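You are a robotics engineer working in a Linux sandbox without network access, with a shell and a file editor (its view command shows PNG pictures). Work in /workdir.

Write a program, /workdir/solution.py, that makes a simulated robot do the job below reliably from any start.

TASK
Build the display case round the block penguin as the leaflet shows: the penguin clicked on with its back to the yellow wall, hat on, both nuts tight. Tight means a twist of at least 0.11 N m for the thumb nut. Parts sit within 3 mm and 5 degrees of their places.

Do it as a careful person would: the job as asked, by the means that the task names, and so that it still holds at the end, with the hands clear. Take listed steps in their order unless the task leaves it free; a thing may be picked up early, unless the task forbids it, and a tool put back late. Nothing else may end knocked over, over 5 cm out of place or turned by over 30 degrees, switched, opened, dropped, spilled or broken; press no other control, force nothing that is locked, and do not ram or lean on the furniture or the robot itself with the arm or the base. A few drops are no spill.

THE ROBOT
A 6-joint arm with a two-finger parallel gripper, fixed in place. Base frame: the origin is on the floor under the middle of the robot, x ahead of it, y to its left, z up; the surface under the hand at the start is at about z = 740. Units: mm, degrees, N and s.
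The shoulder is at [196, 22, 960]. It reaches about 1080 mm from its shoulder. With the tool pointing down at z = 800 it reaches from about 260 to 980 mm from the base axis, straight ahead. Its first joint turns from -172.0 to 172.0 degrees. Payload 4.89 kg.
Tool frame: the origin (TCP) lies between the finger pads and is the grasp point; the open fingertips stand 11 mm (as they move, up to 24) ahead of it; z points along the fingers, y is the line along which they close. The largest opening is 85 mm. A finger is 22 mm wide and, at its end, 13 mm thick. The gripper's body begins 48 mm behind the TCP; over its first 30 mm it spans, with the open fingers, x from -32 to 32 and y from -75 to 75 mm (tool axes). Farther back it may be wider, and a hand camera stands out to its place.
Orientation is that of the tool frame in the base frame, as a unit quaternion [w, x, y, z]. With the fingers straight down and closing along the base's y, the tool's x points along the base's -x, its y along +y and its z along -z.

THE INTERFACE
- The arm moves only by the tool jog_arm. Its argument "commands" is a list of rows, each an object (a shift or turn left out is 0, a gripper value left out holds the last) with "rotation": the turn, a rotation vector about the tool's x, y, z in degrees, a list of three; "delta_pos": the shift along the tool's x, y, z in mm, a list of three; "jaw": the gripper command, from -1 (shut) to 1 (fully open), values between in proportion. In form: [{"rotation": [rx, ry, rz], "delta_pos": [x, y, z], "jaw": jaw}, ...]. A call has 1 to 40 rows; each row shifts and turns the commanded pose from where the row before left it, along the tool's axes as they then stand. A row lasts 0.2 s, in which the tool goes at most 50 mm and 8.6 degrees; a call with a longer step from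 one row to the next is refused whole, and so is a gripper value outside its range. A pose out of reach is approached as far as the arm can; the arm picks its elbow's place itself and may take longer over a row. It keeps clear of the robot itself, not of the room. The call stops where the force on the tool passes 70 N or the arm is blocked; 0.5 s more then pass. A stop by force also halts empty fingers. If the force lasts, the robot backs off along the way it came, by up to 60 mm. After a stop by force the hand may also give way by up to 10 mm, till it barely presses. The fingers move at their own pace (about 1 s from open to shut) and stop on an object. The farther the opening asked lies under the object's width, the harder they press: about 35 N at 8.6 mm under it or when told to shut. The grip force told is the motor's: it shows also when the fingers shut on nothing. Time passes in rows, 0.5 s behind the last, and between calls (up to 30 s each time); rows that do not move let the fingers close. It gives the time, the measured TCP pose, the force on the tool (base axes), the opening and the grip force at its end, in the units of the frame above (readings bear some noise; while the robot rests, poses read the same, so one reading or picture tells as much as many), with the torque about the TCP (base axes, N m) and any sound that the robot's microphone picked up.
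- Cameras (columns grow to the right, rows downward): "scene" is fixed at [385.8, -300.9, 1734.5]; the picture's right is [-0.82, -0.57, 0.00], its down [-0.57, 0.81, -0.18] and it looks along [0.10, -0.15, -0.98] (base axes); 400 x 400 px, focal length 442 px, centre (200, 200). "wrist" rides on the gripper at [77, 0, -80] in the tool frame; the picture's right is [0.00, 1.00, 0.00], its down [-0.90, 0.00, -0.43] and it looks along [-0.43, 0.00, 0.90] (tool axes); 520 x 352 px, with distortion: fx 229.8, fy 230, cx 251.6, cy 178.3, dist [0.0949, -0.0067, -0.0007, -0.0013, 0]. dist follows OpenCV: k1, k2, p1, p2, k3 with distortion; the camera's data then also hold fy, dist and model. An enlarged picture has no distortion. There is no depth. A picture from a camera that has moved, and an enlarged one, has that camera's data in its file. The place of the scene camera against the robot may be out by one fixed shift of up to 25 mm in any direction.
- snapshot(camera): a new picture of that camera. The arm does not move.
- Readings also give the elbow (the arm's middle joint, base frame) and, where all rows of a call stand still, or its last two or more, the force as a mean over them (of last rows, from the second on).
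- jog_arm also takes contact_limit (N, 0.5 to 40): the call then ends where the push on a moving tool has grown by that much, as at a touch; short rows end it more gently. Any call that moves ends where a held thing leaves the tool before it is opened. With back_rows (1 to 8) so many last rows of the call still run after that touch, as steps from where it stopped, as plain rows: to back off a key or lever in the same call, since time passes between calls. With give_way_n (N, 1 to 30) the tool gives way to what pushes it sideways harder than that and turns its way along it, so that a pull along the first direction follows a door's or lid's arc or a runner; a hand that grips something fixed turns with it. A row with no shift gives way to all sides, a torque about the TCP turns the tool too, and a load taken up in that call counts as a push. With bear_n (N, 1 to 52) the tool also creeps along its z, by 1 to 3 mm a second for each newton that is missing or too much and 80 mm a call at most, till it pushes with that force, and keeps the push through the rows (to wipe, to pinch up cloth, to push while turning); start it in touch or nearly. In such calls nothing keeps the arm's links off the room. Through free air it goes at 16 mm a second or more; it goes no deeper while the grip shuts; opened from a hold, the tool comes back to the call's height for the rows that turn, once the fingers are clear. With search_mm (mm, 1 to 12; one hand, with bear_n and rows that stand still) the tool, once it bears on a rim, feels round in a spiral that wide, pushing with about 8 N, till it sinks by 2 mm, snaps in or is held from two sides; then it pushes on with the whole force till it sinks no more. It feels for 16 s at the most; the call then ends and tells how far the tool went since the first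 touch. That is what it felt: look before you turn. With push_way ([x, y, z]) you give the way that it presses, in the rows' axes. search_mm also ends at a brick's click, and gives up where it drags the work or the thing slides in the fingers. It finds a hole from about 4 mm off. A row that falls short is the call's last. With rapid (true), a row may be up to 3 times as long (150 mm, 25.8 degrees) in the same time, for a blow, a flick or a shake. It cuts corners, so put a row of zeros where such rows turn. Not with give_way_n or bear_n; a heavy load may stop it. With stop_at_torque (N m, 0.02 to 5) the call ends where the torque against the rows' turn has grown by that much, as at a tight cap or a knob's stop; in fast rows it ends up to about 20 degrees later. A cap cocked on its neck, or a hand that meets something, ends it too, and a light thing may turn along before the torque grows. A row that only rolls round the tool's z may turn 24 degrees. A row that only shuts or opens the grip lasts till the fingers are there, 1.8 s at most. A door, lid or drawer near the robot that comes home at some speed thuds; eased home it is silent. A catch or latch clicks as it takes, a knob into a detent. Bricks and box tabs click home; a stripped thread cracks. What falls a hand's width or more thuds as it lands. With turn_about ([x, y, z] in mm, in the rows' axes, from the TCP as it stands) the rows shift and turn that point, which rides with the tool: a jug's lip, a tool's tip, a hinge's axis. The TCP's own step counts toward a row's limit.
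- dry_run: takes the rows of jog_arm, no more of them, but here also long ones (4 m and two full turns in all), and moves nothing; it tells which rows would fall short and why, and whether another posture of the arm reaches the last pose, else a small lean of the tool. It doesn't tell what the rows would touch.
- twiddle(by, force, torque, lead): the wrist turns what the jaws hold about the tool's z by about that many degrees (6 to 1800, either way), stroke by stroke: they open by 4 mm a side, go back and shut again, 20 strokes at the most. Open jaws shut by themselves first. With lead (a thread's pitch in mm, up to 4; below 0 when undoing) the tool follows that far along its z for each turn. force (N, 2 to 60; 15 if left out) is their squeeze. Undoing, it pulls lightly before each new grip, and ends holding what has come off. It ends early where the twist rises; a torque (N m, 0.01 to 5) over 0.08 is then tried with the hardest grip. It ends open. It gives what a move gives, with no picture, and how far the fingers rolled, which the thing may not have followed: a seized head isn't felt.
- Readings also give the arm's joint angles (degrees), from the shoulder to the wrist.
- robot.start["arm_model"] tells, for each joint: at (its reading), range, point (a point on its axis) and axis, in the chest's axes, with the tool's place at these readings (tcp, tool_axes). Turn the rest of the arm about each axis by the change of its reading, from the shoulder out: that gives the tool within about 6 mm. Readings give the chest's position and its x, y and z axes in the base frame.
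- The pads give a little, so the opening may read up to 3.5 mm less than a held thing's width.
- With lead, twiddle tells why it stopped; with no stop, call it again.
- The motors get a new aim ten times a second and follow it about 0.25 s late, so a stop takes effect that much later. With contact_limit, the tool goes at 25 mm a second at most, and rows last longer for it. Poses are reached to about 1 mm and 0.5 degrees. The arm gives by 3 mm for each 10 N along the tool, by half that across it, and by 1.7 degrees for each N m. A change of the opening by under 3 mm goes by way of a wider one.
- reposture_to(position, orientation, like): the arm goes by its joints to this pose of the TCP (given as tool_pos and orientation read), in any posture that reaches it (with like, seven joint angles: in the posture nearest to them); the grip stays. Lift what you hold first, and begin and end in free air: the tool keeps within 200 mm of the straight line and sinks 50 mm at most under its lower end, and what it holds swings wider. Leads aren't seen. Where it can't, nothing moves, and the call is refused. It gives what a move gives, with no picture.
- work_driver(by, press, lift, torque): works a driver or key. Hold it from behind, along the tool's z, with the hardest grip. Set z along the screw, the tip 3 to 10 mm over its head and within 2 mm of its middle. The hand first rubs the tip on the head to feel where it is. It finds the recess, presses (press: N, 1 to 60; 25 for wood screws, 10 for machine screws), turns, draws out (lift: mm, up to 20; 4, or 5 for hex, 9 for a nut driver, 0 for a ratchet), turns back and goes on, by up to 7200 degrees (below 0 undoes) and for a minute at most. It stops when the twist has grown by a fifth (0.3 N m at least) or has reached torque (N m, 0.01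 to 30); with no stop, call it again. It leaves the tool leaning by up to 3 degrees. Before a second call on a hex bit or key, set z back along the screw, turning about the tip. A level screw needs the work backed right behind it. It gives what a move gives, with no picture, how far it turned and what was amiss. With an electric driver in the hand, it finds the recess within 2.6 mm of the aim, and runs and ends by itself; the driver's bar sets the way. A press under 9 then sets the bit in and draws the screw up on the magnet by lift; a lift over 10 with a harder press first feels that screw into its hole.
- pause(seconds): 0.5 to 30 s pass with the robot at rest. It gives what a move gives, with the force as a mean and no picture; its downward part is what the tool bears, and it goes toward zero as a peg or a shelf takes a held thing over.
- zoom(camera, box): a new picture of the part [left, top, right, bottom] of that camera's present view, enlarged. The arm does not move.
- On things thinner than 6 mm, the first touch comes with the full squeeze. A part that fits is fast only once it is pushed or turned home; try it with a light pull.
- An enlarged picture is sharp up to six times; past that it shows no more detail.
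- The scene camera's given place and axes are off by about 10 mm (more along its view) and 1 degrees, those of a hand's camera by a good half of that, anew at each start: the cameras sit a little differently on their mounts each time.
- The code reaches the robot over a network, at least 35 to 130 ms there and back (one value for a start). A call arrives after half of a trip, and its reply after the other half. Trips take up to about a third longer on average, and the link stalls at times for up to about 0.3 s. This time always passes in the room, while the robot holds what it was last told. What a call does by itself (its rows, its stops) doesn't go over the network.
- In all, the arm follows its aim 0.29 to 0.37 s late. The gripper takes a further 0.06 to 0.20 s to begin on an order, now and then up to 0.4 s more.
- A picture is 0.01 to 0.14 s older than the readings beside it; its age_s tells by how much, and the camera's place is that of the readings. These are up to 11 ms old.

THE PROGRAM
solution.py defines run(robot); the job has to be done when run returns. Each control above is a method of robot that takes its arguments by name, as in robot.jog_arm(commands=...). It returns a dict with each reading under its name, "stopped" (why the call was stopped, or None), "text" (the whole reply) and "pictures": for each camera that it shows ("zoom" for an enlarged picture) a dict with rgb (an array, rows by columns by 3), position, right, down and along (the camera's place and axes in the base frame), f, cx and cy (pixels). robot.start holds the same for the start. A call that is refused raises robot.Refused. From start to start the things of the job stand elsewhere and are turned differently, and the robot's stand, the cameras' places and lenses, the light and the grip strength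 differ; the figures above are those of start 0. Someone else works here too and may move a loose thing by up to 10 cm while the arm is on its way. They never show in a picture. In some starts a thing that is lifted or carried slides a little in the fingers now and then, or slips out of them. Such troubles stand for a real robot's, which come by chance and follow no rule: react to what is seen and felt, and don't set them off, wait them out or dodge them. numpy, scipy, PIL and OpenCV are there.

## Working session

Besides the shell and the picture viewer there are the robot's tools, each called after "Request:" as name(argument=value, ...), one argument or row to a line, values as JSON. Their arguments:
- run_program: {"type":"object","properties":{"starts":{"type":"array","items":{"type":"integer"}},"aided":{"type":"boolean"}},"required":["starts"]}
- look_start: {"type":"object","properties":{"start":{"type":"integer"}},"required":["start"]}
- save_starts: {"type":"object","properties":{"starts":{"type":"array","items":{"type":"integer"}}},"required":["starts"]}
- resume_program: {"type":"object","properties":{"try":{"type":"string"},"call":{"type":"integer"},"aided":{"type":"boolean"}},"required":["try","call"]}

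Start 0 reads:
t: 0.0
tool_pos: [258.3, -387.7, 1021.6]
orientation: [0.0, 0.0, 1.0, 0.0]
force: [0.0, -0.7, -0.2]
torque: [-0.02, 0.01, -0.04]
grip_width: 85.2
grip_force: 0.0
joint angles: [-80.8, -8.1, 0.0, 115.5, 107.4, 90.0, -80.8]
elbow: [57.8, 59.6, 1384.7]
chest position: [0.2, -0.1, 959.9]
chest axes: [[1.0, 0.0, 0.0], [0.0, 1.0, 0.0], [0.0, 0.0, 1.0]]
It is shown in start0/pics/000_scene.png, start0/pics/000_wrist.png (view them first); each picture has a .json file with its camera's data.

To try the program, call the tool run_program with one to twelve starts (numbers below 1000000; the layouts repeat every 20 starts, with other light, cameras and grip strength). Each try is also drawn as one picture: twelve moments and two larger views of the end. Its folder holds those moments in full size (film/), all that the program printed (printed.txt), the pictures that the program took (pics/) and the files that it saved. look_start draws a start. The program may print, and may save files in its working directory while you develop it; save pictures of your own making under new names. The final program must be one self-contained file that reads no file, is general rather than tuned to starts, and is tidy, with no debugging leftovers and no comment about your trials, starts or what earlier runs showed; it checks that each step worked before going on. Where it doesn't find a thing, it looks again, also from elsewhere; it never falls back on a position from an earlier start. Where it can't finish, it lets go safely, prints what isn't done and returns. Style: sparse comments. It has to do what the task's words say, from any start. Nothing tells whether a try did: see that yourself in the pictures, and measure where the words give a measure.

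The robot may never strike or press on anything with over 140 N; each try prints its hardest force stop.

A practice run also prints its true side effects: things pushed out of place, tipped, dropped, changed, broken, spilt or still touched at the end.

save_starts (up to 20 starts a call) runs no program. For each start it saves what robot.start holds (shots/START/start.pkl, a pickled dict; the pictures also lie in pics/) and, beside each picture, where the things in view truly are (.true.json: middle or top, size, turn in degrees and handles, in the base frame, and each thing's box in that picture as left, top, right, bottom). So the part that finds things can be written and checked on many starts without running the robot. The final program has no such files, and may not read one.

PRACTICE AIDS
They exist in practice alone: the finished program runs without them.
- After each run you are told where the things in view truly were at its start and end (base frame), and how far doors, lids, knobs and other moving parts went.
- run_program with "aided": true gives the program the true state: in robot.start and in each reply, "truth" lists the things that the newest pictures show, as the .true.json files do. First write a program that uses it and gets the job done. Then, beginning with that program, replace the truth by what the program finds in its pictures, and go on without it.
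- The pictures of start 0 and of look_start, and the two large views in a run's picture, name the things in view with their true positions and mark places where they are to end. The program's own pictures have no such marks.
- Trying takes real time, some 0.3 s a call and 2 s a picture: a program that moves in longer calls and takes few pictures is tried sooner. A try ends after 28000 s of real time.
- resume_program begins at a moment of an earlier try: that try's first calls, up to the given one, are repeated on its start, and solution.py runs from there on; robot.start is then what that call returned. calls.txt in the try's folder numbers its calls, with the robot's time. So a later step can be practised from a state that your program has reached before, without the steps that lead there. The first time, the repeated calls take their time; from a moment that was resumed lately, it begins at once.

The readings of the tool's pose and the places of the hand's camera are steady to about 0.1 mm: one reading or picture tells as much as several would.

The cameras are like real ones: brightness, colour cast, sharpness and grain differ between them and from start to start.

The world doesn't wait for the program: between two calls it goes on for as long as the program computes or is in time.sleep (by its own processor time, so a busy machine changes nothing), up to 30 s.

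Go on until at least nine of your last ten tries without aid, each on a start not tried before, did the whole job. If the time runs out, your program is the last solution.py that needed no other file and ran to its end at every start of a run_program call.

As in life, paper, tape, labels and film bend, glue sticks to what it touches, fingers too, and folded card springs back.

```bash
cd /workdir; ls -laR . | head -50; cat start0/pics/*.json; nproc; free -g; python3 -V
```

```text
.:
total 16
drwxr-xr-x  4 agent agent 4096 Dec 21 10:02 .
drwxr-xr-x 22 root  root  4096 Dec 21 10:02 ..
drwxr-xr-x  2 agent agent 4096 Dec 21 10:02 pics
drwxr-xr-x  3 agent agent 4096 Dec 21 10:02 start0

./pics:
total 8
drwxr-xr-x 2 agent agent 4096 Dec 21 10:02 .
drwxr-xr-x 4 agent agent 4096 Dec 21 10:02 ..

./start0:
total 12
drwxr-xr-x 3 agent agent 4096 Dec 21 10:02 .
drwxr-xr-x 4 agent agent 4096 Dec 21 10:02 ..
drwxr-xr-x 2 agent agent 4096 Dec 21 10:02 pics

./start0/pics:
total 532
drwxr-xr-x 2 agent agent   4096 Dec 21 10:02 .
drwxr-xr-x 3 agent agent   4096 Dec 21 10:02 ..
-rw-r--r-- 1 agent agent    197 Jan  1  1970 000_scene.json
-rw-r--r-- 1 agent agent 260736 Jan  1  1970 000_scene.png
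-rw-r--r-- 1 agent agent    274 Jan  1  1970 000_wrist.json
-rw-r--r-- 1 agent agent 266001 Jan  1  1970 000_wrist.png
{"position": [385.8, -300.9, 1734.5], "right": [-0.8186, -0.5743, 0.0], "down": [-0.5652, 0.8057, -0.1773], "along": [0.1018, -0.1451, -0.9842], "f": 441.9, "cx": 200.0, "cy": 200.0, "age_s": 0.12}{"position": [180.9, -387.6, 1100.1], "right": [-0.0002, 1.0, -0.0008], "down": [0.9019, 0.0006, 0.432], "along": [0.432, -0.0006, -0.9019], "f": 229.8, "cx": 251.6, "cy": 178.3, "fy": 230.0, "dist": [0.0949, -0.0067, -0.0007, -0.0013, 0], "model": "radial", "age_s": 0.108}2
               total        used        free      shared  buff/cache   available
Mem:               3           0           3           0           0           3
Swap:              0           0           0
Python 3.13.15
```

View /workdir/start0/pics/000_scene.png

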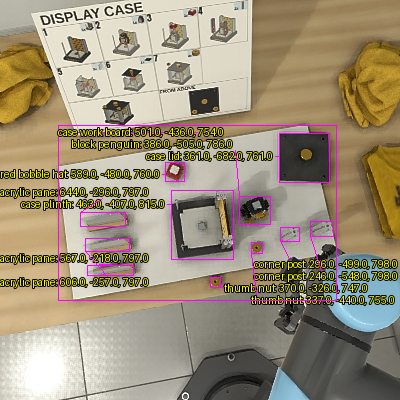

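View /workdir/start0/pics/000_wrist.png

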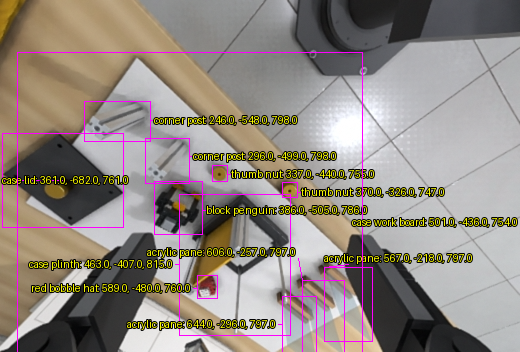

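Request:
save_starts(
  starts=[0,1,2,3,4,5,6,7,8,9,10,11,12,13,14,15,16,17,18,19],
)

```text
shots/0: start.pkl, pics/000_scene.true.json, pics/000_wrist.true.json
shots/1: start.pkl, pics/000_scene.true.json, pics/000_wrist.true.json
shots/2: start.pkl, pics/000_scene.true.json, pics/000_wrist.true.json
shots/3: start.pkl, pics/000_scene.true.json, pics/000_wrist.true.json
shots/4: start.pkl, pics/000_scene.true.json, pics/000_wrist.true.json
shots/5: start.pkl, pics/000_scene.true.json, pics/000_wrist.true.json
shots/6: start.pkl, pics/000_scene.true.json, pics/000_wrist.true.json
shots/7: start.pkl, pics/000_scene.true.json, pics/000_wrist.true.json
shots/8: start.pkl, pics/000_scene.true.json, pics/000_wrist.true.json
shots/9: start.pkl, pics/000_scene.true.json, pics/000_wrist.true.json
shots/10: start.pkl, pics/000_scene.true.json, pics/000_wrist.true.json
shots/11: start.pkl, pics/000_scene.true.json, pics/000_wrist.true.json
shots/12: start.pkl, pics/000_scene.true.json, pics/000_wrist.true.json
shots/13: start.pkl, pics/000_scene.true.json, pics/000_wrist.true.json
shots/14: start.pkl, pics/000_scene.true.json, pics/000_wrist.true.json
shots/15: start.pkl, pics/000_scene.true.json, pics/000_wrist.true.json
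shots/16: start.pkl, pics/000_scene.true.json, pics/000_wrist.true.json
shots/17: start.pkl, pics/000_scene.true.json, pics/000_wrist.true.json
shots/18: start.pkl, pics/000_scene.true.json, pics/000_wrist.true.json
shots/19: start.pkl, pics/000_scene.true.json, pics/000_wrist.true.json
```

Request:
look_start(
  start=1,
)

```text
t: 0.0
tool_pos: [218.1, -556.0, 1016.5]
orientation: [0.0, 0.0, 1.0, 0.0]
force: [0.6, 0.7, 0.2]
torque: [-0.02, -0.01, 0.03]
grip_width: 85.2
grip_force: 0.1
joint angles: [-87.5, 12.0, 0.0, 95.4, 107.4, 90.0, -87.5]
elbow: [70.7, -89.2, 1376.9]
chest position: [0.0, 0.1, 959.9]
chest axes: [[1.0, 0.0, 0.0], [0.0, 1.0, 0.0], [0.0, 0.0, 1.0]]
pictures: runs/002_start1/pics/000_scene.png, runs/002_start1/pics/000_wrist.png
```

```bash
cd /workdir; cat shots/0/pics/000_scene.true.json | python3 -m json.tool --compact; python3 -c "
import pickle
d=pickle.load(open('shots/0/start.pkl','rb'))
for k,v in d.items():
    if k=='pictures':
        for c,p in v.items(): print(c,{a:(b if a!='rgb' else b.shape) for a,b in p.items()})
    else: print(k,v)
"; ls shots/0/pics; pip list 2>/dev/null
```

```text
{"time_s":0.0,"things":[{"name":"case plinth","centre":[463.0,-407.0,815.0],"size":[124.0,124.0,135.0],"yaw":133.0,"tilt":0,"foot_top_z":[748.0,883.0],"box":[171,190,233,259]},{"name":"corner post","centre":[296.0,-499.0,798.0],"size":[18.0,18.0,100.0],"yaw":-135.0,"tilt":0,"foot_top_z":[748.0,848.0],"box":[280,227,299,241]},{"name":"corner post","centre":[246.0,-548.0,798.0],"size":[18.0,18.0,100.0],"yaw":-135.0,"tilt":0,"foot_top_z":[748.0,848.0],"box":[310,221,333,236]},{"name":"acrylic pane","centre":[567.0,-218.0,797.0],"size":[80.0,3.0,99.0],"yaw":-135.0,"tilt":2,"foot_top_z":[748.0,847.0],"box":[87,265,133,275]},{"name":"acrylic pane","centre":[606.0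,-257.0,797.0],"size":[80.0,3.0,99.0],"yaw":-135.0,"tilt":2,"foot_top_z":[748.0,847.0],"box":[85,238,129,251]},{"name":"acrylic pane","centre":[644.0,-296.0,797.0],"size":[80.0,3.0,99.0],"yaw":-135.0,"tilt":2,"foot_top_z":[748.0,847.0],"box":[80,212,125,226]},{"name":"case lid","centre":[361.0,-682.0,761.0],"size":[116.0,116.0,27.0],"yaw":-147.0,"tilt":0,"foot_top_z":[748.0,775.0],"box":[279,133,329,182]},{"name":"block penguin","centre":[386.0,-505.0,786.0],"size":[64.0,40.0,76.0],"yaw":-123.0,"tilt":0,"foot_top_z":[748.0,823.0],"box":[239,196,270,224]},{"name":"red bobble hat","centre":[589.0,-480.0,760.0],"size":[32.0,32.0,24.0],"yaw":12.0,"tilt":0,"foot_top_z":[748.0,772.0],"box":[165,162,184,181]},{"name":"thumb nut","centre":[370.0,-326.0,747.0],"size":[23.0,23.0,14.0],"yaw":141.0,"tilt":0,"foot_top_z":[740.0,754.0],"box":[210,277,220,287]},{"name":"thumb nut","centre":[337.0,-440.0,755.0],"size":[23.0,23.0,14.0],"yaw":-36.0,"tilt":0,"foot_top_z":[748.0,762.0],"box":[251,242,262,253]},{"name":"case work board","centre":[501.0,-436.0,754.0],"size":[600.0,310.0,28.0],"yaw":-135.0,"tilt":0,"foot_top_z":[740.0,768.0],"box":[58,125,336,300]}]}
stopped None
text t: 0.0
tool_pos: [258.3, -387.7, 1021.6]
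orientation: [0.0, 0.0, 1.0, 0.0]
force: [0.0, -0.7, -0.2]
torque: [-0.02, 0.01, -0.04]
grip_width: 85.2
grip_force: 0.0
joint angles: [-80.8, -8.1, 0.0, 115.5, 107.4, 90.0, -80.8]
elbow: [57.8, 59.6, 1384.7]
chest position: [0.2, -0.1, 959.9]
chest axes: [[1.0, 0.0, 0.0], [0.0, 1.0, 0.0], [0.0, 0.0, 1.0]]
t 0.0
tool_pos [258.3, -387.7, 1021.6]
orientation [0.0, 0.0, 1.0, 0.0]
force [0.0, -0.7, -0.2]
torque [-0.02, 0.01, -0.04]
grip_width 85.2
grip_force 0.0
joint angles [-80.8, -8.1, 0.0, 115.5, 107.4, 90.0, -80.8]
elbow [57.8, 59.6, 1384.7]
chest position [0.2, -0.1, 959.9]
chest axes [[1.0, 0.0, 0.0], [0.0, 1.0, 0.0], [0.0, 0.0, 1.0]]
scene {'position': array([ 385.8, -300.9, 1734.5]), 'right': array([-0.8186, -0.5743,  0.    ]), 'down': array([-0.5652,  0.8057, -0.1773]), 'along': array([ 0.1018, -0.1451, -0.9842]), 'f': 441.9, 'cx': 200.0, 'cy': 200.0, 'age_s': 0.12, 'rgb': (400, 400, 3)}
wrist {'position': array([ 180.9, -387.6, 1100.1]), 'right': array([-2.e-04,  1.e+00, -8.e-04]), 'down': array([9.019e-01, 6.000e-04, 4.320e-01]), 'along': array([ 4.320e-01, -6.000e-04, -9.019e-01]), 'f': 229.8, 'cx': 251.6, 'cy': 178.3, 'fy': 230.0, 'dist': array([ 0.0949, -0.0067, -0.0007, -0.0013,  0.    ]), 'model': 'radial', 'age_s': 0.108, 'rgb': (352, 520, 3)}
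arm_model {'at': [-80.85, -8.05, 0.0, 115.46, 107.41, 90.0, -80.85], 'range': [[-170.0, 170.0], [-95.0, 112.0], [0.0, 0.0], [2.0, 164.0], [-66.0, 273.0], [-170.0, 170.0], [-175.0, 175.0]], 'point': [[60.0, 0.0, 0.0], [196.2, 21.9, 0.0], [196.2, 21.9, 0.0], [57.4, 59.9, 420.8], [116.9, -309.4, 303.5], [242.3, -289.2, 303.5], [258.2, -387.9, 203.5]], 'axis': [[0.0, 0.0, 1.0], [0.9873, 0.159, 0.0], [0.0, 0.0, 0.0], [0.9873, 0.159, 0.0], [-0.9873, -0.159, 0.0], [-0.159, 0.9873, -0.0001], [0.0, -0.0001, -1.0]], 'slides': [False, False, False, False, False, False, False], 'tcp': [258.2, -387.9, 61.5], 'tool_axes': [[-1.0, 0.0001, 0.0], [0.0001, 1.0, -0.0001], [0.0, -0.0001, -1.0]]}
000_scene.json
000_scene.png
000_scene.true.json
000_wrist.json
000_wrist.png
000_wrist.true.json
```

```bash
cd /workdir; mkdir -p v; python3 -c "
import pickle,numpy as np,cv2
ims=[pickle.load(open(f'shots/{i}/start.pkl','rb'))['pictures']['scene']['rgb'] for i in range(20)]
cv2.imwrite('v/scenes.png',np.vstack([np.hstack(ims[r*5:r*5+5]) for r in range(4)])[:,:,::-1])
"
```

```text
(no output)
```

View /workdir/v/scenes.png

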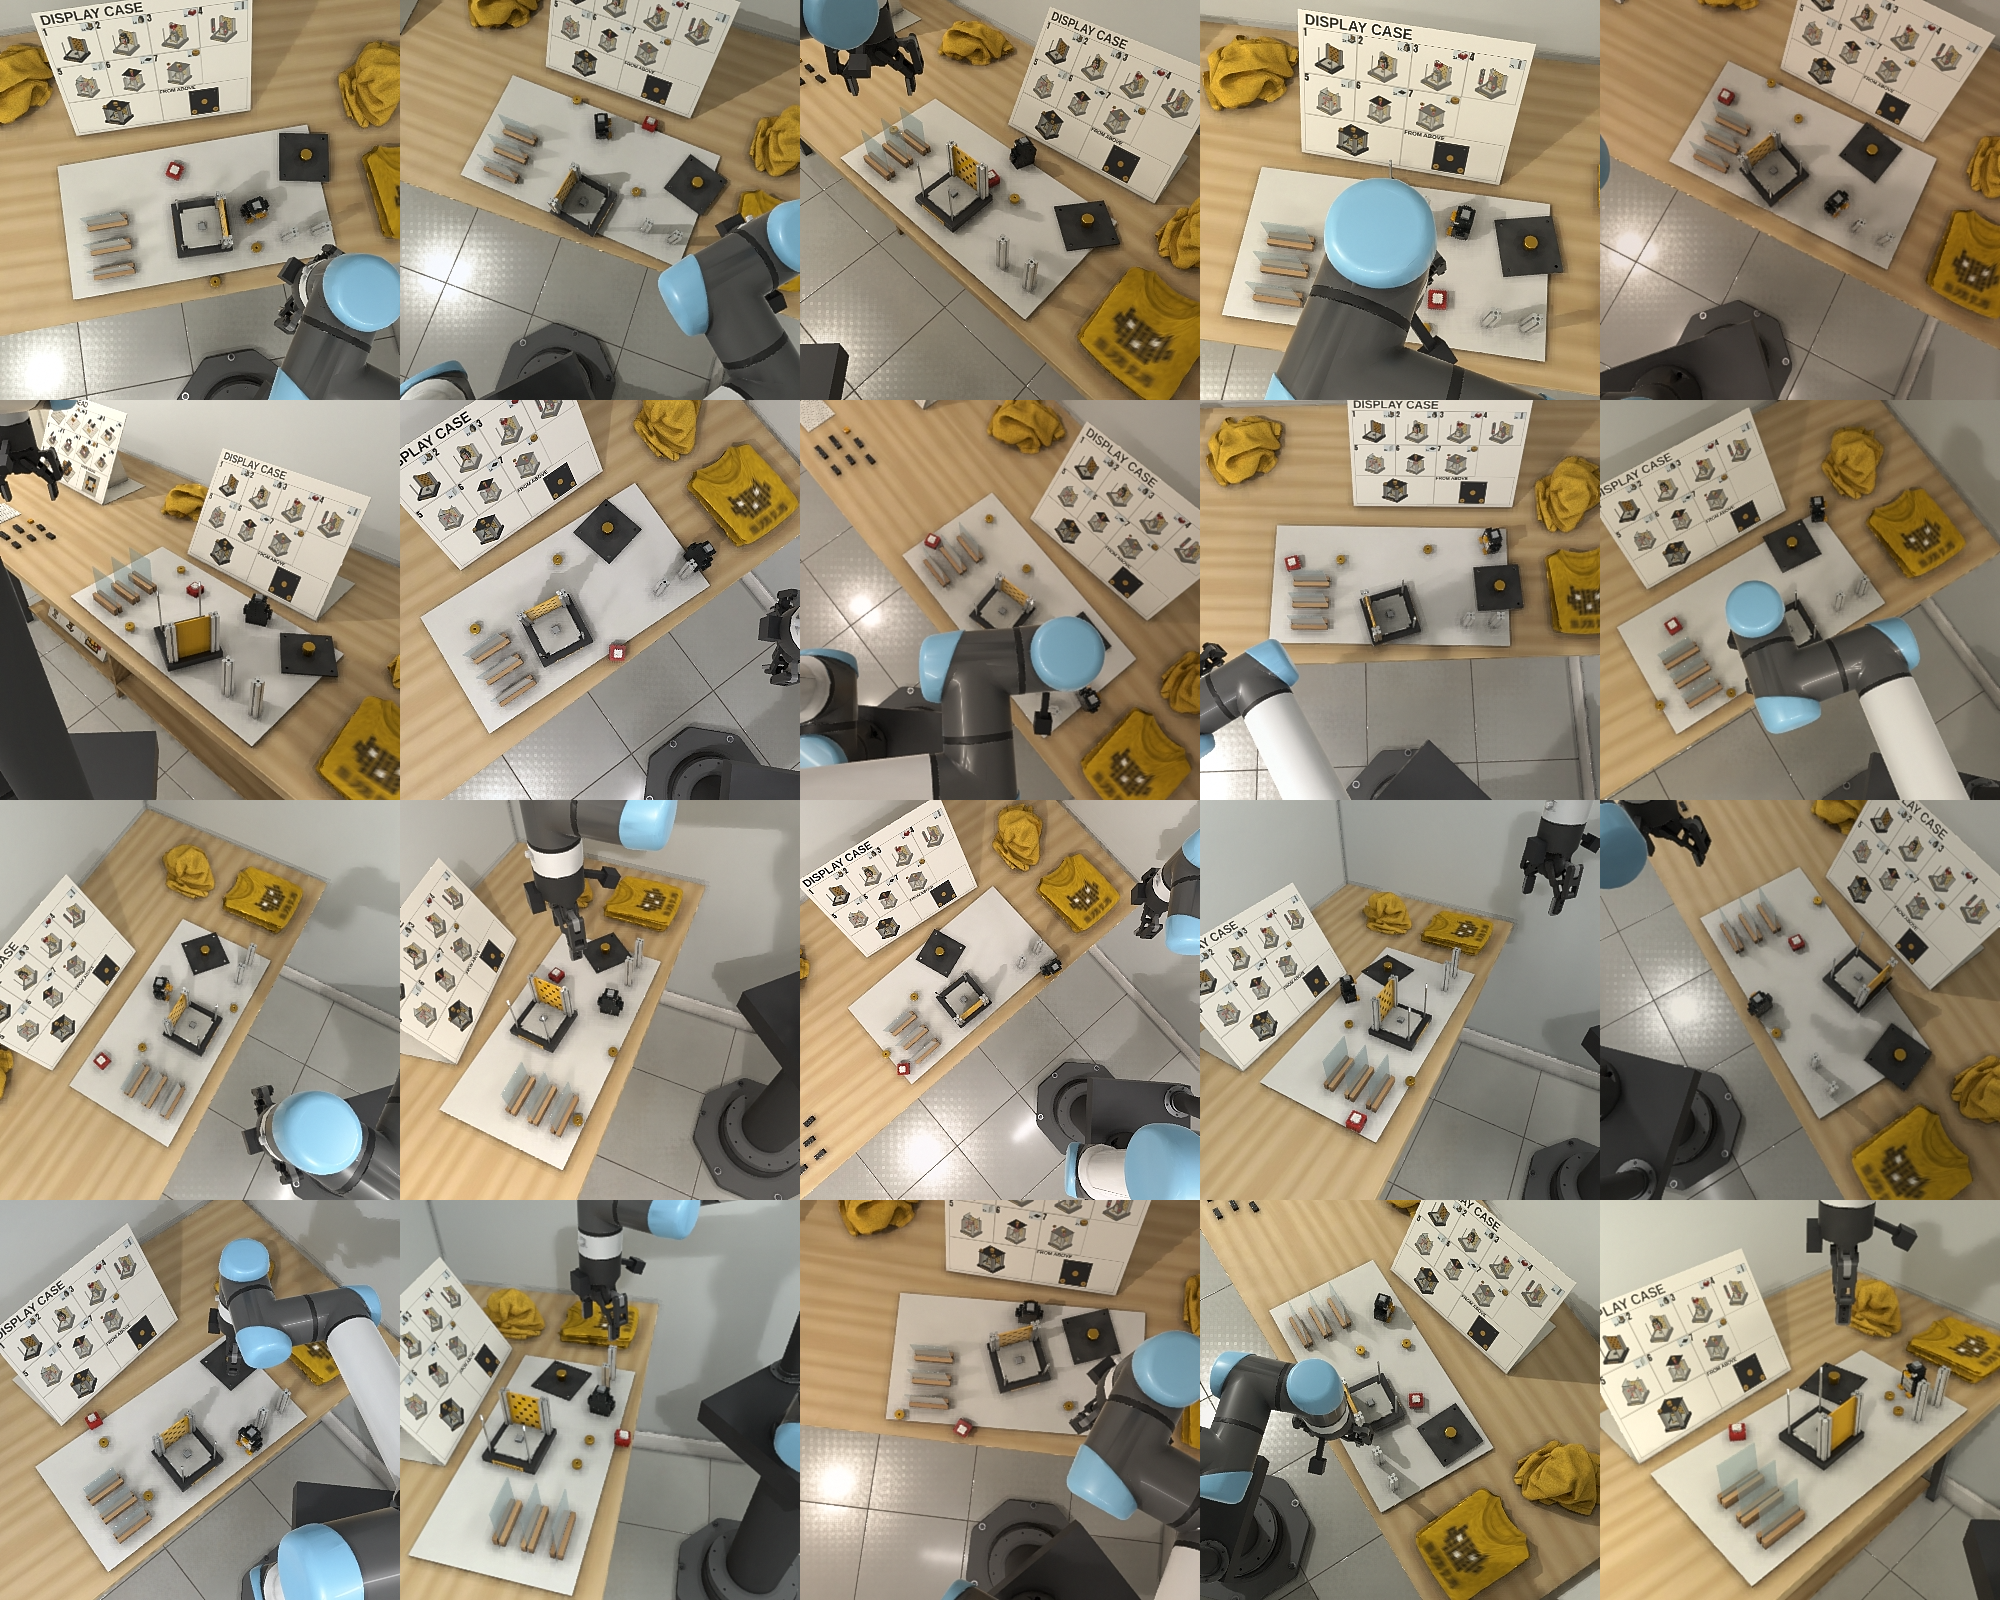

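```bash
cd /workdir; cat > tab.py <<'E'
import json,pickle,numpy as np
for i in range(20):
    T={}
    th=json.load(open(f'shots/{i}/pics/000_scene.true.json'))['things']
    for t in json.load(open(f'shots/{i}/pics/000_wrist.true.json'))['things']:
        if not any(t['centre']==u['centre'] for u in th): th.append(t)
    d=pickle.load(open(f'shots/{i}/start.pkl','rb'))
    b=[t for t in th if t['name']=='case work board'][0]
    a=np.radians(b['yaw']);R=np.array([[np.cos(a),np.sin(a)],[-np.sin(a),np.cos(a)]])
    print(i,'board',b['centre'],b['yaw'],'tool',d['tool_pos'],d['joint angles'],'chest',d['chest position'],'robot in board',np.round(R@(-np.array(b['centre'][:2]))))
    s=''
    for t in th:
        if t is b: continue
        p=R@(np.array(t['centre'][:2])-b['centre'][:2])
        s+=f" {t['name'].split()[-1]}({p[0]:.0f},{p[1]:.0f},{t['foot_top_z'][0]-b['foot_top_z'][0]:.0f},y{(t['yaw']-b['yaw']+180)%360-180:.0f}{',T%d'%t['tilt'] if t['tilt'] else ''})"
    print('   ',s)
E
python3 tab.py
```

```text
0 board [501.0, -436.0, 754.0] -135.0 tool [258.3, -387.7, 1021.6] [-80.8, -8.1, 0.0, 115.5, 107.4, 90.0, -80.8] chest [0.2, -0.1, 959.9] robot in board [  46. -663.]
     plinth(6,-47,8,y-92) post(190,-100,8,y0) post(260,-101,8,y0) pane(-201,-107,8,y0,T2) pane(-201,-52,8,y0,T2) pane(-200,2,8,y0,T2) lid(273,75,8,y-12) penguin(130,-33,8,y12) hat(-31,93,8,y147) nut(15,-170,0,y-84) nut(119,-113,8,y99)Traceback (most recent call last):
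  File "/workdir/tab.py", line 8, in <module>
    b=[t for t in th if t['name']=='case work board'][0]
      ~~~~~~~~~~~~~~~~~~~~~~~~~~~~~~~~~~~~~~~~~~~~~~~^^^
IndexError: list index out of range
```

```bash
cd /workdir; sed -i "s/    b=\[t for t in th if t\['name'\]=='case work board'\]\[0\]/    bb=[t for t in th if t['name']=='case work board']\n    if not bb:\n        print(i,'noboard',d['tool_pos'],[(t['name'].split()[-1],t['centre'],t['yaw']) for t in th]);continue\n    b=bb[0]/" tab.py; python3 tab.py
```

```text
0 board [501.0, -436.0, 754.0] -135.0 tool [258.3, -387.7, 1021.6] [-80.8, -8.1, 0.0, 115.5, 107.4, 90.0, -80.8] chest [0.2, -0.1, 959.9] robot in board [  46. -663.]
     plinth(6,-47,8,y-92) post(190,-100,8,y0) post(260,-101,8,y0) pane(-201,-107,8,y0,T2) pane(-201,-52,8,y0,T2) pane(-200,2,8,y0,T2) lid(273,75,8,y-12) penguin(130,-33,8,y12) hat(-31,93,8,y147) nut(15,-170,0,y-84) nut(119,-113,8,y99)
1 noboard [218.1, -556.0, 1016.5] [('plinth', [467.0, -387.0, 815.0], -56.0), ('post', [345.0, -496.0, 798.0], -139.0), ('post', [292.0, -542.0, 798.0], -139.0), ('pane', [634.0, -234.0, 797.0], -139.0), ('pane', [670.0, -275.0, 797.0], -139.0), ('pane', [706.0, -317.0, 797.0], -139.0), ('lid', [390.0, -664.0, 761.0], 116.0), ('penguin', [627.0, -518.0, 786.0], -21.0), ('hat', [586.0, -636.0, 757.0], 130.0), ('nut', [438.0, -519.0, 755.0], 51.0), ('nut', [732.0, -491.0, 755.0], -18.0), ('t-shirt', [188.0, -760.0, 771.0], -134.0), ('t-shirt', [197.0, -764.0, 750.0], -136.0)]
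2 board [539.0, -433.0, 754.0] -135.0 tool [500.8, -294.9, 1064.7] [-48.4, 3.9, 0.0, 97.5, 101.4, 90.0, -48.4] chest [0.0, 0.1, 959.9] robot in board [  75. -687.]
     plinth(-0,-55,8,y0) post(190,-100,8,y0) post(260,-99,8,y0) pane(-200,-110,8,y0,T2) pane(-200,-54,8,y0,T2) pane(-200,1,8,y0,T2) lid(255,99,8,y-38) penguin(27,144,8,y-109) hat(18,45,8,y165) nut(98,40,8,y151) nut(-273,-10,8,y6)
3 board [570.0, -434.0, 754.0] -135.0 tool [440.0, -333.4, 1107.7] [-56.6, -0.4, 0.0, 95.6, 95.2, 90.0, -56.6] chest [-0.0, -0.2, 959.9] robot in board [  96. -710.]
     plinth(-19,76,8,y-132) post(189,-101,8,y0) post(260,-101,8,y0) pane(-201,-107,8,y0,T2) pane(-200,-52,8,y0,T2) pane(-200,4,8,y0,T2) lid(260,57,8,y-78) penguin(122,80,8,y-99) hat(93,-74,8,y3) nut(-44,-143,8,y76) nut(76,-130,8,y-177)
4 noboard [559.9, -25.8, 1042.4] [('plinth', [477.0, -371.0, 815.0], -69.0), ('post', [284.0, -515.0, 798.0], -135.0), ('post', [235.0, -564.0, 798.0], -135.0), ('pane', [555.0, -234.0, 797.0], -135.0), ('pane', [594.0, -273.0, 797.0], -135.0), ('pane', [633.0, -312.0, 797.0], -135.0), ('lid', [454.0, -619.0, 761.0], 32.0), ('penguin', [352.0, -490.0, 786.0], -67.0), ('hat', [709.0, -317.0, 760.0], -135.0), ('nut', [594.0, -474.0, 755.0], -137.0), ('nut', [710.0, -438.0, 755.0], -4.0), ('brick', [839.0, 98.0, 746.0], -135.0), ('brick', [883.0, 7.0, 746.0], -133.0), ('brick', [876.0, 63.0, 746.0], 43.0)]
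5 board [482.0, -289.0, 754.0] -136.0 tool [559.1, 40.1, 1047.3] [-10.9, 0.3, 0.0, 103.8, 104.1, 90.0, -10.9] chest [0.1, -0.1, 959.8] robot in board [ 146. -543.]
     plinth(38,-64,8,y-117) post(189,-101,8,y0) post(259,-102,8,y0) pane(-200,-107,8,y0,T2) pane(-200,-52,8,y0,T2) pane(-199,4,8,y0,T2) lid(245,96,8,y-141) penguin(96,108,8,y-155) hat(-79,76,8,y94) nut(-167,110,8,y-168) nut(-95,-121,8,y-67)
6 noboard [183.3, -449.0, 1008.8] [('plinth', [570.0, -435.0, 815.0], -143.0), ('post', [354.0, -562.0, 798.0], -137.0), ('post', [303.0, -609.0, 798.0], -137.0), ('pane', [635.0, -291.0, 797.0], -137.0), ('pane', [672.0, -331.0, 797.0], -137.0), ('pane', [710.0, -372.0, 797.0], -137.0), ('lid', [493.0, -689.0, 761.0], 57.0), ('penguin', [269.0, -657.0, 782.0], -49.0), ('hat', [428.0, -406.0, 758.0], 7.0), ('nut', [753.0, -409.0, 755.0], -50.0), ('nut', [598.0, -598.0, 755.0], -85.0)]
7 board [447.0, -342.0, 754.0] -137.0 tool [257.3, -377.1, 1048.2] [-80.7, -10.6, 0.0, 113.5, 102.9, 90.0, -80.7] chest [-0.1, 0.2, 960.1] robot in board [  94. -555.]
     plinth(-5,-42,8,y13) post(190,-99,8,y0) post(260,-100,8,y0) pane(-200,-109,8,y0,T2) pane(-200,-54,8,y0,T2) pane(-200,2,8,y0,T2) lid(177,69,8,y-1) penguin(295,-11,8,y167) hat(-278,-68,8,y-64) nut(-236,94,8,y53) nut(-60,84,8,y155) t-shirt(480,-21,21,y3) t-shirt(476,-12,-2,y1)
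8 noboard [560.4, 6.0, 1069.1] [('plinth', [434.0, -372.0, 815.0], -30.0), ('post', [284.0, -489.0, 798.0], -138.0), ('post', [232.0, -537.0, 798.0], -138.0), ('pane', [566.0, -220.0, 797.0], -138.0), ('pane', [603.0, -261.0, 797.0], -138.0), ('pane', [640.0, -301.0, 797.0], -138.0), ('lid', [285.0, -615.0, 761.0], 47.0), ('penguin', [379.0, -687.0, 786.0], 149.0), ('hat', [709.0, -301.0, 760.0], -30.0), ('nut', [484.0, -566.0, 755.0], 136.0), ('nut', [627.0, -392.0, 755.0], -130.0), ('brick', [839.0, 98.0, 746.0], -135.0)]
9 board [514.0, -480.0, 754.0] -134.0 tool [414.0, -302.3, 1104.3] [-57.2, -6.0, 0.0, 101.3, 95.3, 90.0, -57.2] chest [0.1, -0.0, 959.9] robot in board [  12. -703.]
     plinth(51,-91,8,y86) post(189,-101,8,y0) post(259,-101,8,y0) pane(-201,-108,8,y0,T2) pane(-200,-53,8,y0,T2) pane(-200,3,8,y0,T2) lid(186,105,8,y85) penguin(296,145,8,y64) hat(-180,78,8,y2) nut(-300,-75,8,y44) nut(-145,-142,8,y10)
10 noboard [419.4, -201.1, 1054.4] [('plinth', [481.0, -509.0, 815.0], -135.0), ('post', [315.0, -612.0, 798.0], -135.0), ('post', [265.0, -661.0, 798.0], -135.0), ('pane', [584.0, -330.0, 797.0], -135.0), ('pane', [623.0, -369.0, 797.0], -135.0), ('pane', [662.0, -408.0, 797.0], -135.0), ('lid', [383.0, -728.0, 761.0], -175.0), ('penguin', [535.0, -638.0, 786.0], -121.0), ('hat', [742.0, -483.0, 760.0], -57.0), ('nut', [354.0, -531.0, 755.0], 19.0), ('nut', [629.0, -491.0, 755.0], -95.0)]
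11 board [602.0, -325.0, 754.0] -136.0 tool [567.3, -289.7, 1085.0] [-43.0, 10.8, 0.0, 86.5, 97.4, 90.0, -43.0] chest [0.2, 0.1, 959.8] robot in board [ 207. -652.]
     plinth(-13,44,8,y-94) post(190,-101,8,y0) post(259,-102,8,y0) pane(-200,-108,8,y0,T2) pane(-200,-53,8,y0,T2) pane(-199,2,8,y0,T2) lid(269,2,8,y141) penguin(98,-90,8,y98) hat(134,89,8,y-102) nut(-21,-145,8,y-91) nut(-201,-140,8,y11) leaflet(-6,322,0,y11)
12 noboard [128.6, -628.6, 1025.8] [('plinth', [557.0, -423.0, 815.0], 43.0), ('post', [391.0, -546.0, 798.0], -135.0), ('post', [342.0, -595.0, 798.0], -135.0), ('pane', [659.0, -262.0, 797.0], -135.0), ('pane', [698.0, -300.0, 797.0], -135.0), ('pane', [737.0, -339.0, 797.0], -135.0), ('lid', [643.0, -568.0, 761.0], 64.0), ('penguin', [294.0, -536.0, 782.0], -143.0), ('hat', [722.0, -203.0, 760.0], 8.0), ('nut', [711.0, -423.0, 755.0], -78.0), ('nut', [778.0, -243.0, 755.0], -164.0), ('t-shirt', [223.0, -795.0, 771.0], -134.0), ('t-shirt', [233.0, -799.0, 750.0], -136.0)]
13 noboard [312.6, -339.2, 1106.6] [('plinth', [584.0, -408.0, 815.0], -136.0), ('post', [416.0, -507.0, 798.0], -136.0), ('post', [365.0, -555.0, 798.0], -136.0), ('pane', [692.0, -231.0, 797.0], -136.0), ('pane', [730.0, -271.0, 797.0], -136.0), ('pane', [768.0, -311.0, 797.0], -136.0), ('lid', [547.0, -641.0, 761.0], -151.0), ('penguin', [683.0, -566.0, 786.0], -86.0), ('hat', [759.0, -181.0, 760.0], -43.0), ('nut', [712.0, -455.0, 755.0], -151.0), ('nut', [619.0, -238.0, 755.0], -88.0)]
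14 board [449.0, -407.0, 754.0] -135.0 tool [490.2, -150.4, 1101.8] [-36.4, -7.4, 0.0, 102.9, 95.5, 90.0, -36.3] chest [0.1, 0.0, 960.1] robot in board [  30. -605.]
     plinth(66,102,8,y-76) post(190,-100,8,y0) post(260,-100,8,y0) pane(-200,-108,8,y0,T2) pane(-201,-54,8,y0,T2) pane(-200,1,8,y0,T2) lid(275,78,8,y-70) penguin(-1,-139,8,y-81) hat(-100,25,8,y-94) nut(80,-139,8,y173) nut(-177,136,8,y-163)
15 board [458.0, -301.0, 754.0] -136.0 tool [333.1, -398.3, 1046.9] [-71.7, -2.2, 0.0, 106.3, 104.1, 90.0, -71.7] chest [0.1, -0.1, 959.9] robot in board [ 120. -535.]
     plinth(0,-54,8,y0) post(190,-99,8,y0) post(260,-98,8,y0) pane(-199,-110,8,y0,T2) pane(-200,-54,8,y0,T2) pane(-200,0,8,y0,T2) lid(248,81,8,y-175) penguin(139,-117,8,y-83) hat(-124,163,0,y82,T20) nut(-138,99,8,y112) nut(-130,-74,8,y91) t-shirt(466,-9,21,y2) t-shirt(462,2,-2,y0) leaflet(-4,334,0,y10)
16 board [513.0, -339.0, 754.0] -137.0 tool [354.3, -346.5, 1010.0] [-66.8, -4.7, 0.0, 114.3, 109.6, 90.0, -66.8] chest [-0.0, 0.1, 960.0] robot in board [ 144. -598.]
     plinth(-15,47,8,y-95) post(190,-100,8,y0) post(259,-101,8,y0) pane(-201,-107,8,y0,T2) pane(-201,-52,8,y0,T2) pane(-200,3,8,y0,T2) lid(221,23,8,y-105) penguin(142,-101,8,y83) hat(58,-169,0,y11,T15) nut(34,-99,8,y75) nut(-38,-89,8,y-33) leaflet(110,291,0,y2) t-shirt(479,-16,21,y3) t-shirt(474,-6,-2,y1)
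17 board [528.0, -337.0, 754.0] -133.0 tool [350.2, -355.9, 1048.7] [-67.8, -5.7, 0.0, 109.3, 103.6, 90.0, -67.8] chest [0.0, -0.2, 960.0] robot in board [ 114. -616.]
     plinth(0,4,8,y20) post(190,-100,8,y0) post(260,-100,8,y0) pane(-200,-108,8,y0,T2) pane(-200,-54,8,y0,T2) pane(-199,1,8,y0,T2) lid(170,83,8,y-71) penguin(16,123,8,y179) hat(-117,-162,0,y156,T18) nut(125,-91,8,y89) nut(-266,-143,8,y4)
18 board [430.0, -415.0, 754.0] -137.0 tool [196.3, -402.2, 1014.9] [-89.7, -9.4, 0.0, 117.6, 108.2, 90.0, -89.7] chest [-0.1, -0.1, 959.9] robot in board [  31. -597.]
     plinth(63,-50,8,y176) post(189,-101,8,y0) post(260,-101,8,y0) pane(-201,-108,8,y0,T2) pane(-200,-53,8,y0,T2) pane(-200,2,8,y0,T2) lid(220,79,8,y4) penguin(-144,104,8,y131) hat(107,50,8,y153) nut(-78,-3,8,y-86) nut(-37,107,8,y-39) t-shirt(466,-12,21,y3) t-shirt(462,-2,-2,y1)
19 board [400.0, -444.0, 754.0] -136.0 tool [375.7, -397.2, 1088.3] [-66.8, 0.2, 0.0, 97.9, 98.0, 90.0, -66.8] chest [-0.0, -0.0, 960.0] robot in board [ -21. -597.]
     plinth(1,-3,8,y-177) post(190,-100,8,y0) post(260,-101,8,y0) pane(-200,-107,8,y0,T2) pane(-200,-53,8,y0,T2) pane(-199,2,8,y0,T2) lid(149,106,8,y13) penguin(261,-31,8,y-109) hat(-115,124,8,y54) nut(201,-16,8,y95) nut(175,-62,8,y71) leaflet(-96,302,0,y3)
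```

```bash
cd /workdir; python3 - <<'E'
import json
for i in range(20):
    for c in ('scene','wrist'):
        for t in json.load(open(f'shots/{i}/pics/000_{c}.true.json'))['things']:
            if (t['tilt'] and 'pane' not in t['name']) or 'leaflet' in t['name'] or set(t)-{'name','centre','size','yaw','tilt','foot_top_z','box'}: print(i,c,t)
E
cat > base.py <<'E'
import numpy as np, cv2, pickle
from scipy.spatial.transform import Rotation as Rot

def Rz(a):
    return Rot.from_euler('z', a, degrees=True).as_matrix()
def down(yaw, pitch=0):
    # yaw: heading of the camera's view (tool -x); pitch>0 lifts the fingers toward the heading
    return Rz(yaw) @ np.diag([-1., 1, -1]) @ Rot.from_euler('y', -pitch, degrees=True).as_matrix()
CAM = np.array([77., 0, -80]); CAM_AL = np.array([-0.432, 0, 0.902])
class Arm:
    def __init__(s, robot):
        s.r = robot; s.take(robot.start); s.n = 0
    def take(s, d):
        s.d = d
        if 'tool_pos' in d:
            s.p = np.array(d['tool_pos'], float)
            q = d['orientation']; s.R = Rot.from_quat([q[1], q[2], q[3], q[0]]).as_matrix()
        return d
    def rows(s, p, R, p0=None, R0=None, step=45, turn=8, jaw=None):
        p0 = s.p if p0 is None else p0; R0 = s.R if R0 is None else R0
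        rv = Rot.from_matrix(R0.T @ R).as_rotvec(degrees=True)
        n = max(1, int(np.ceil(max(np.linalg.norm(p - p0) / step, np.linalg.norm(rv) / turn))))
        out = []
        for i in range(n):
            Ri = R0 @ Rot.from_rotvec(rv * i / n, degrees=True).as_matrix()
            row = dict(delta_pos=(Ri.T @ (p - p0) / n).tolist(), rotation=(rv / n).tolist())
            if jaw is not None: row['jaw'] = jaw
            out.append(row)
        return out
    def go(s, p, R=None, step=45, turn=8, jaw=None, **kw):
        p = np.array(p, float); R = s.R if R is None else R
        rows = s.rows(p, R, step=step, turn=turn, jaw=jaw)
        for i in range(0, len(rows), 40):
            d = s.take(s.r.jog_arm(commands=rows[i:i + 40], **kw))
            if d['stopped']: break
        return d
    def view(s, tgt, dist, yaw, pitch):
        R = down(yaw, pitch)
        return s.go(np.array(tgt) - R @ (CAM_AL * dist + CAM), R)
    def save(s, name, d, cam):
        pic = d['pictures'][cam]
        pickle.dump(dict(pic=pic, p=s.p, R=s.R, truth=d.get('truth')), open(name + '.pkl', 'wb'))
        cv2.imwrite(name + '.png', pic['rgb'][:, :, ::-1])
E
cat > e1.py <<'E'
def run(robot):
    a = Arm(robot)
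    print(robot.start['truth'])
    b = np.array([501,-436,748.]); Rb = Rz(-135)
    d = a.go(a.p + [0,0,20]); print(d['text'], list(d), list(d['pictures']))
    d = a.view(b + Rb @ [0, 300, 120], 380, -45, 30); print(d['text'])
    d = robot.snapshot(camera='wrist'); print(d['text'])
    a.save('leaf', d, 'wrist')
    for i,box in enumerate([[130,60,260,190],[260,60,390,190],[130,160,260,290],[260,160,390,290]]):
        d = robot.zoom(camera='wrist', box=box); print(d['text'], {k:v for k,v in d['pictures']['zoom'].items() if k!='rgb'}, d['pictures']['zoom']['rgb'].shape)
    for i,box in enumerate([[40,0,150,70],[140,0,250,70],[40,55,150,135],[140,55,250,135]]):
        d = robot.zoom(camera='scene', box=box); print(d['text'], {k:v for k,v in d['pictures']['zoom'].items() if k!='rgb'}, d['pictures']['zoom']['rgb'].shape)
E
cat base.py e1.py > solution.py
```

```text
1 scene {'name': 'red bobble hat', 'centre': [586.0, -636.0, 757.0], 'size': [32.0, 32.0, 24.0], 'yaw': 130.0, 'tilt': 22, 'foot_top_z': [740.0, 775.0], 'box': [241, 116, 258, 133]}
1 wrist {'name': 'red bobble hat', 'centre': [586.0, -636.0, 757.0], 'size': [32.0, 32.0, 24.0], 'yaw': 130.0, 'tilt': 22, 'foot_top_z': [740.0, 775.0], 'box': [208, 289, 231, 308]}
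6 scene {'name': 'block penguin', 'centre': [269.0, -657.0, 782.0], 'size': [64.0, 40.0, 76.0], 'yaw': -49.0, 'tilt': 17, 'foot_top_z': [740.0, 824.0], 'box': [283, 140, 316, 173]}
6 scene {'name': 'red bobble hat', 'centre': [428.0, -406.0, 758.0], 'size': [32.0, 32.0, 24.0], 'yaw': 7.0, 'tilt': 16, 'foot_top_z': [740.0, 776.0], 'box': [208, 244, 226, 261]}
6 wrist {'name': 'block penguin', 'centre': [269.0, -657.0, 782.0], 'size': [64.0, 40.0, 76.0], 'yaw': -49.0, 'tilt': 17, 'foot_top_z': [740.0, 824.0], 'box': [74, 161, 145, 212]}
6 wrist {'name': 'red bobble hat', 'centre': [428.0, -406.0, 758.0], 'size': [32.0, 32.0, 24.0], 'yaw': 7.0, 'tilt': 16, 'foot_top_z': [740.0, 776.0], 'box': [266, 244, 288, 270]}
11 scene {'name': 'case leaflet', 'centre': [830.0, -553.0, 873.0], 'size': [420.0, 193.0, 265.0], 'yaw': -125.0, 'tilt': 0, 'foot_top_z': [740.0, 1005.0], 'box': [0, 58, 117, 265]}
11 wrist {'name': 'case leaflet', 'centre': [830.0, -553.0, 873.0], 'size': [420.0, 193.0, 265.0], 'yaw': -125.0, 'tilt': 0, 'foot_top_z': [740.0, 1005.0], 'box': [-36, 150, 231, 373]}
12 scene {'name': 'block penguin', 'centre': [294.0, -536.0, 782.0], 'size': [64.0, 40.0, 76.0], 'yaw': -143.0, 'tilt': 13, 'foot_top_z': [740.0, 824.0], 'box': [240, 159, 262, 179]}
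12 wrist {'name': 'block penguin', 'centre': [294.0, -536.0, 782.0], 'size': [64.0, 40.0, 76.0], 'yaw': -143.0, 'tilt': 13, 'foot_top_z': [740.0, 824.0], 'box': [282, 200, 323, 247]}
15 scene {'name': 'red bobble hat', 'centre': [661.0, -332.0, 758.0], 'size': [32.0, 32.0, 24.0], 'yaw': -54.0, 'tilt': 20, 'foot_top_z': [740.0, 775.0], 'box': [84, 211, 103, 230]}
15 scene {'name': 'case leaflet', 'centre': [693.0, -539.0, 873.0], 'size': [420.0, 193.0, 265.0], 'yaw': -126.0, 'tilt': 0, 'foot_top_z': [740.0, 1005.0], 'box': [0, 23, 178, 226]}
15 wrist {'name': 'red bobble hat', 'centre': [661.0, -332.0, 758.0], 'size': [32.0, 32.0, 24.0], 'yaw': -54.0, 'tilt': 20, 'foot_top_z': [740.0, 775.0], 'box': [272, 268, 294, 286]}
15 wrist {'name': 'case leaflet', 'centre': [693.0, -539.0, 873.0], 'size': [420.0, 193.0, 265.0], 'yaw': -126.0, 'tilt': 0, 'foot_top_z': [740.0, 1005.0], 'box': [-3, 205, 290, 370]}
16 scene {'name': 'red bobble hat', 'centre': [355.0, -255.0, 757.0], 'size': [32.0, 32.0, 24.0], 'yaw': -126.0, 'tilt': 15, 'foot_top_z': [740.0, 773.0], 'box': [214, 229, 231, 248]}
16 scene {'name': 'case leaflet', 'centre': [631.0, -627.0, 873.0], 'size': [420.0, 193.0, 265.0], 'yaw': -135.0, 'tilt': 0, 'foot_top_z': [740.0, 1005.0], 'box': [0, 57, 113, 267]}
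16 wrist {'name': 'red bobble hat', 'centre': [355.0, -255.0, 757.0], 'size': [32.0, 32.0, 24.0], 'yaw': -126.0, 'tilt': 15, 'foot_top_z': [740.0, 773.0], 'box': [300, 103, 338, 139]}
16 wrist {'name': 'case leaflet', 'centre': [631.0, -627.0, 873.0], 'size': [420.0, 193.0, 265.0], 'yaw': -135.0, 'tilt': 0, 'foot_top_z': [740.0, 1005.0], 'box': [-36, 158, 221, 373]}
17 scene {'name': 'red bobble hat', 'centre': [489.0, -141.0, 758.0], 'size': [32.0, 32.0, 24.0], 'yaw': 23.0, 'tilt': 18, 'foot_top_z': [740.0, 776.0], 'box': [153, 218, 172, 238]}
17 wrist {'name': 'red bobble hat', 'centre': [489.0, -141.0, 758.0], 'size': [32.0, 32.0, 24.0], 'yaw': 23.0, 'tilt': 18, 'foot_top_z': [740.0, 776.0], 'box': [356, 185, 384, 211]}
19 scene {'name': 'case leaflet', 'centre': [679.0, -594.0, 873.0], 'size': [420.0, 193.0, 265.0], 'yaw': -133.0, 'tilt': 0, 'foot_top_z': [740.0, 1005.0], 'box': [0, 48, 191, 265]}
19 wrist {'name': 'case leaflet', 'centre': [679.0, -594.0, 873.0], 'size': [420.0, 193.0, 265.0], 'yaw': -133.0, 'tilt': 0, 'foot_top_z': [740.0, 1005.0], 'box': [-36, 162, 261, 373]}
```

Request:
run_program(
  starts=[0],
  aided=true,
)

```text
start 0: the program ran to its end; ended at 4 s after 11 calls; force stops 0; side effects: none; picture: runs/003_start0/film.png
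truly, at the start (base frame, mm): case plinth middle [463.0, -407.0, 815.0], turned 133.0 degrees; corner post middle [296.0, -499.0, 798.0], turned -135.0 degrees; corner post middle [246.0, -548.0, 798.0], turned -135.0 degrees; acrylic pane middle [567.0, -218.0, 797.0], turned -135.0 degrees; acrylic pane middle [606.0, -257.0, 797.0], turned -135.0 degrees; acrylic pane middle [644.0, -296.0, 797.0], turned -135.0 degrees; case lid middle [361.0, -682.0, 761.0], turned -147.0 degrees; block penguin middle [386.0, -505.0, 786.0], turned -123.0 degrees; red bobble hat middle [589.0, -480.0, 760.0], turned 12.0 degrees; thumb nut middle [370.0, -326.0, 747.0], turned 141.0 degrees; thumb nut middle [337.0, -440.0, 755.0], turned -36.0 degrees; case work board middle [501.0, -436.0, 754.0], turned -135.0 degrees
truly, at the end (base frame, mm): acrylic pane middle [567.0, -218.0, 797.0], turned -135.0 degrees; acrylic pane middle [606.0, -257.0, 797.0], turned -135.0 degrees; acrylic pane middle [644.0, -296.0, 797.0], turned -135.0 degrees; case lid middle [361.0, -682.0, 761.0], turned -147.0 degrees; block penguin middle [386.0, -505.0, 786.0], turned -123.0 degrees; red bobble hat middle [589.0, -480.0, 760.0], turned 12.0 degrees; case leaflet middle [748.0, -634.0, 873.0], turned -136.0 degrees; case work board middle [501.0, -436.0, 754.0], turned -135.0 degrees
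low a turn about the tool's z of: [180.0, -160.0]
chest position: [0.2, -0.1, 959.9]
chest axes: [[1.0, 0.0001, 0.0], [-0.0001, 1.0, 0.0], [0.0, 0.0, 1.0]]
taken
2.78 times; it has an f, cx and cy of its own {'position': array([ 492.6, -425.4, 1082. ]), 'right': array([0.7069, 0.7073, 0.0021]), 'down': array([ 0.4003, -0.4025,  0.8233]), 'along': array([ 0.5832, -0.5812, -0.5676]), 'f': 638.8, 'cx': 412.9, 'cy': 320.6, 'age_s': 0.14} (353, 520, 3)
2.78 times; it has an f, cx and cy of its own {'position': array([ 492.5, -425.4, 1082. ]), 'right': array([0.7068, 0.7074, 0.0021]), 'down': array([ 0.4   , -0.4021,  0.8236]), 'along': array([ 0.5835, -0.5813, -0.5672]), 'f': 638.8, 'cx': 61.5, 'cy': 320.6, 'age_s': 0.124} (353, 520, 3)
2.77 times; it has an f, cx and cy of its own {'position': array([ 492.1, -425.4, 1082.1]), 'right': array([0.7066, 0.7076, 0.0027]), 'down': array([ 0.3995, -0.4021,  0.8239]), 'along': array([ 0.5841, -0.5811, -0.5667]), 'f': 635.4, 'cx': 411.9, 'cy': 50.5, 'age_s': 0.127} (353, 520, 3)
2.77 times; it has an f, cx and cy of its own {'position': array([ 492.1, -425.5, 1082.1]), 'right': array([0.7065, 0.7077, 0.0027]), 'down': array([ 0.3993, -0.4019,  0.824 ]), 'along': array([ 0.5843, -0.5812, -0.5665]), 'f': 635.4, 'cx': 62.7, 'cy': 50.5, 'age_s': 0.111} (353, 520, 3)
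3.64 times; it has an f, cx and cy of its own {'position': array([ 385.8, -300.9, 1734.5]), 'right': array([-0.8186, -0.5743,  0.    ]), 'down': array([-0.5652,  0.8057, -0.1773]), 'along': array([ 0.1018, -0.1451, -0.9842]), 'f': 1607.0, 'cx': 581.8, 'cy': 727.3, 'age_s': 0.117} (400, 400, 3)
3.64 times; it has an f, cx and cy of its own {'position': array([ 385.8, -300.9, 1734.5]), 'right': array([-0.8186, -0.5743,  0.    ]), 'down': array([-0.5652,  0.8057, -0.1773]), 'along': array([ 0.1018, -0.1451, -0.9842]), 'f': 1607.0, 'cx': 218.2, 'cy': 727.3, 'age_s': 0.11} (400, 400, 3)
3.64 times; it has an f, cx and cy of its own {'position': array([ 385.8, -300.9, 1734.5]), 'right': array([-0.8186, -0.5743,  0.    ]), 'down': array([-0.5652,  0.8057, -0.1773]), 'along': array([ 0.1018, -0.1451, -0.9842]), 'f': 1607.0, 'cx': 581.8, 'cy': 581.8, 'age_s': 0.127} (400, 400, 3)
3.64 times; it has an f, cx and cy of its own {'position': array([ 385.8, -300.9, 1734.5]), 'right': array([-0.8186, -0.5743,  0.    ]), 'down': array([-0.5652,  0.8057, -0.1773]), 'along': array([ 0.1018, -0.1451, -0.9842]), 'f': 1607.0, 'cx': 218.2, 'cy': 581.8, 'age_s': 0.121} (400, 400, 3)
```

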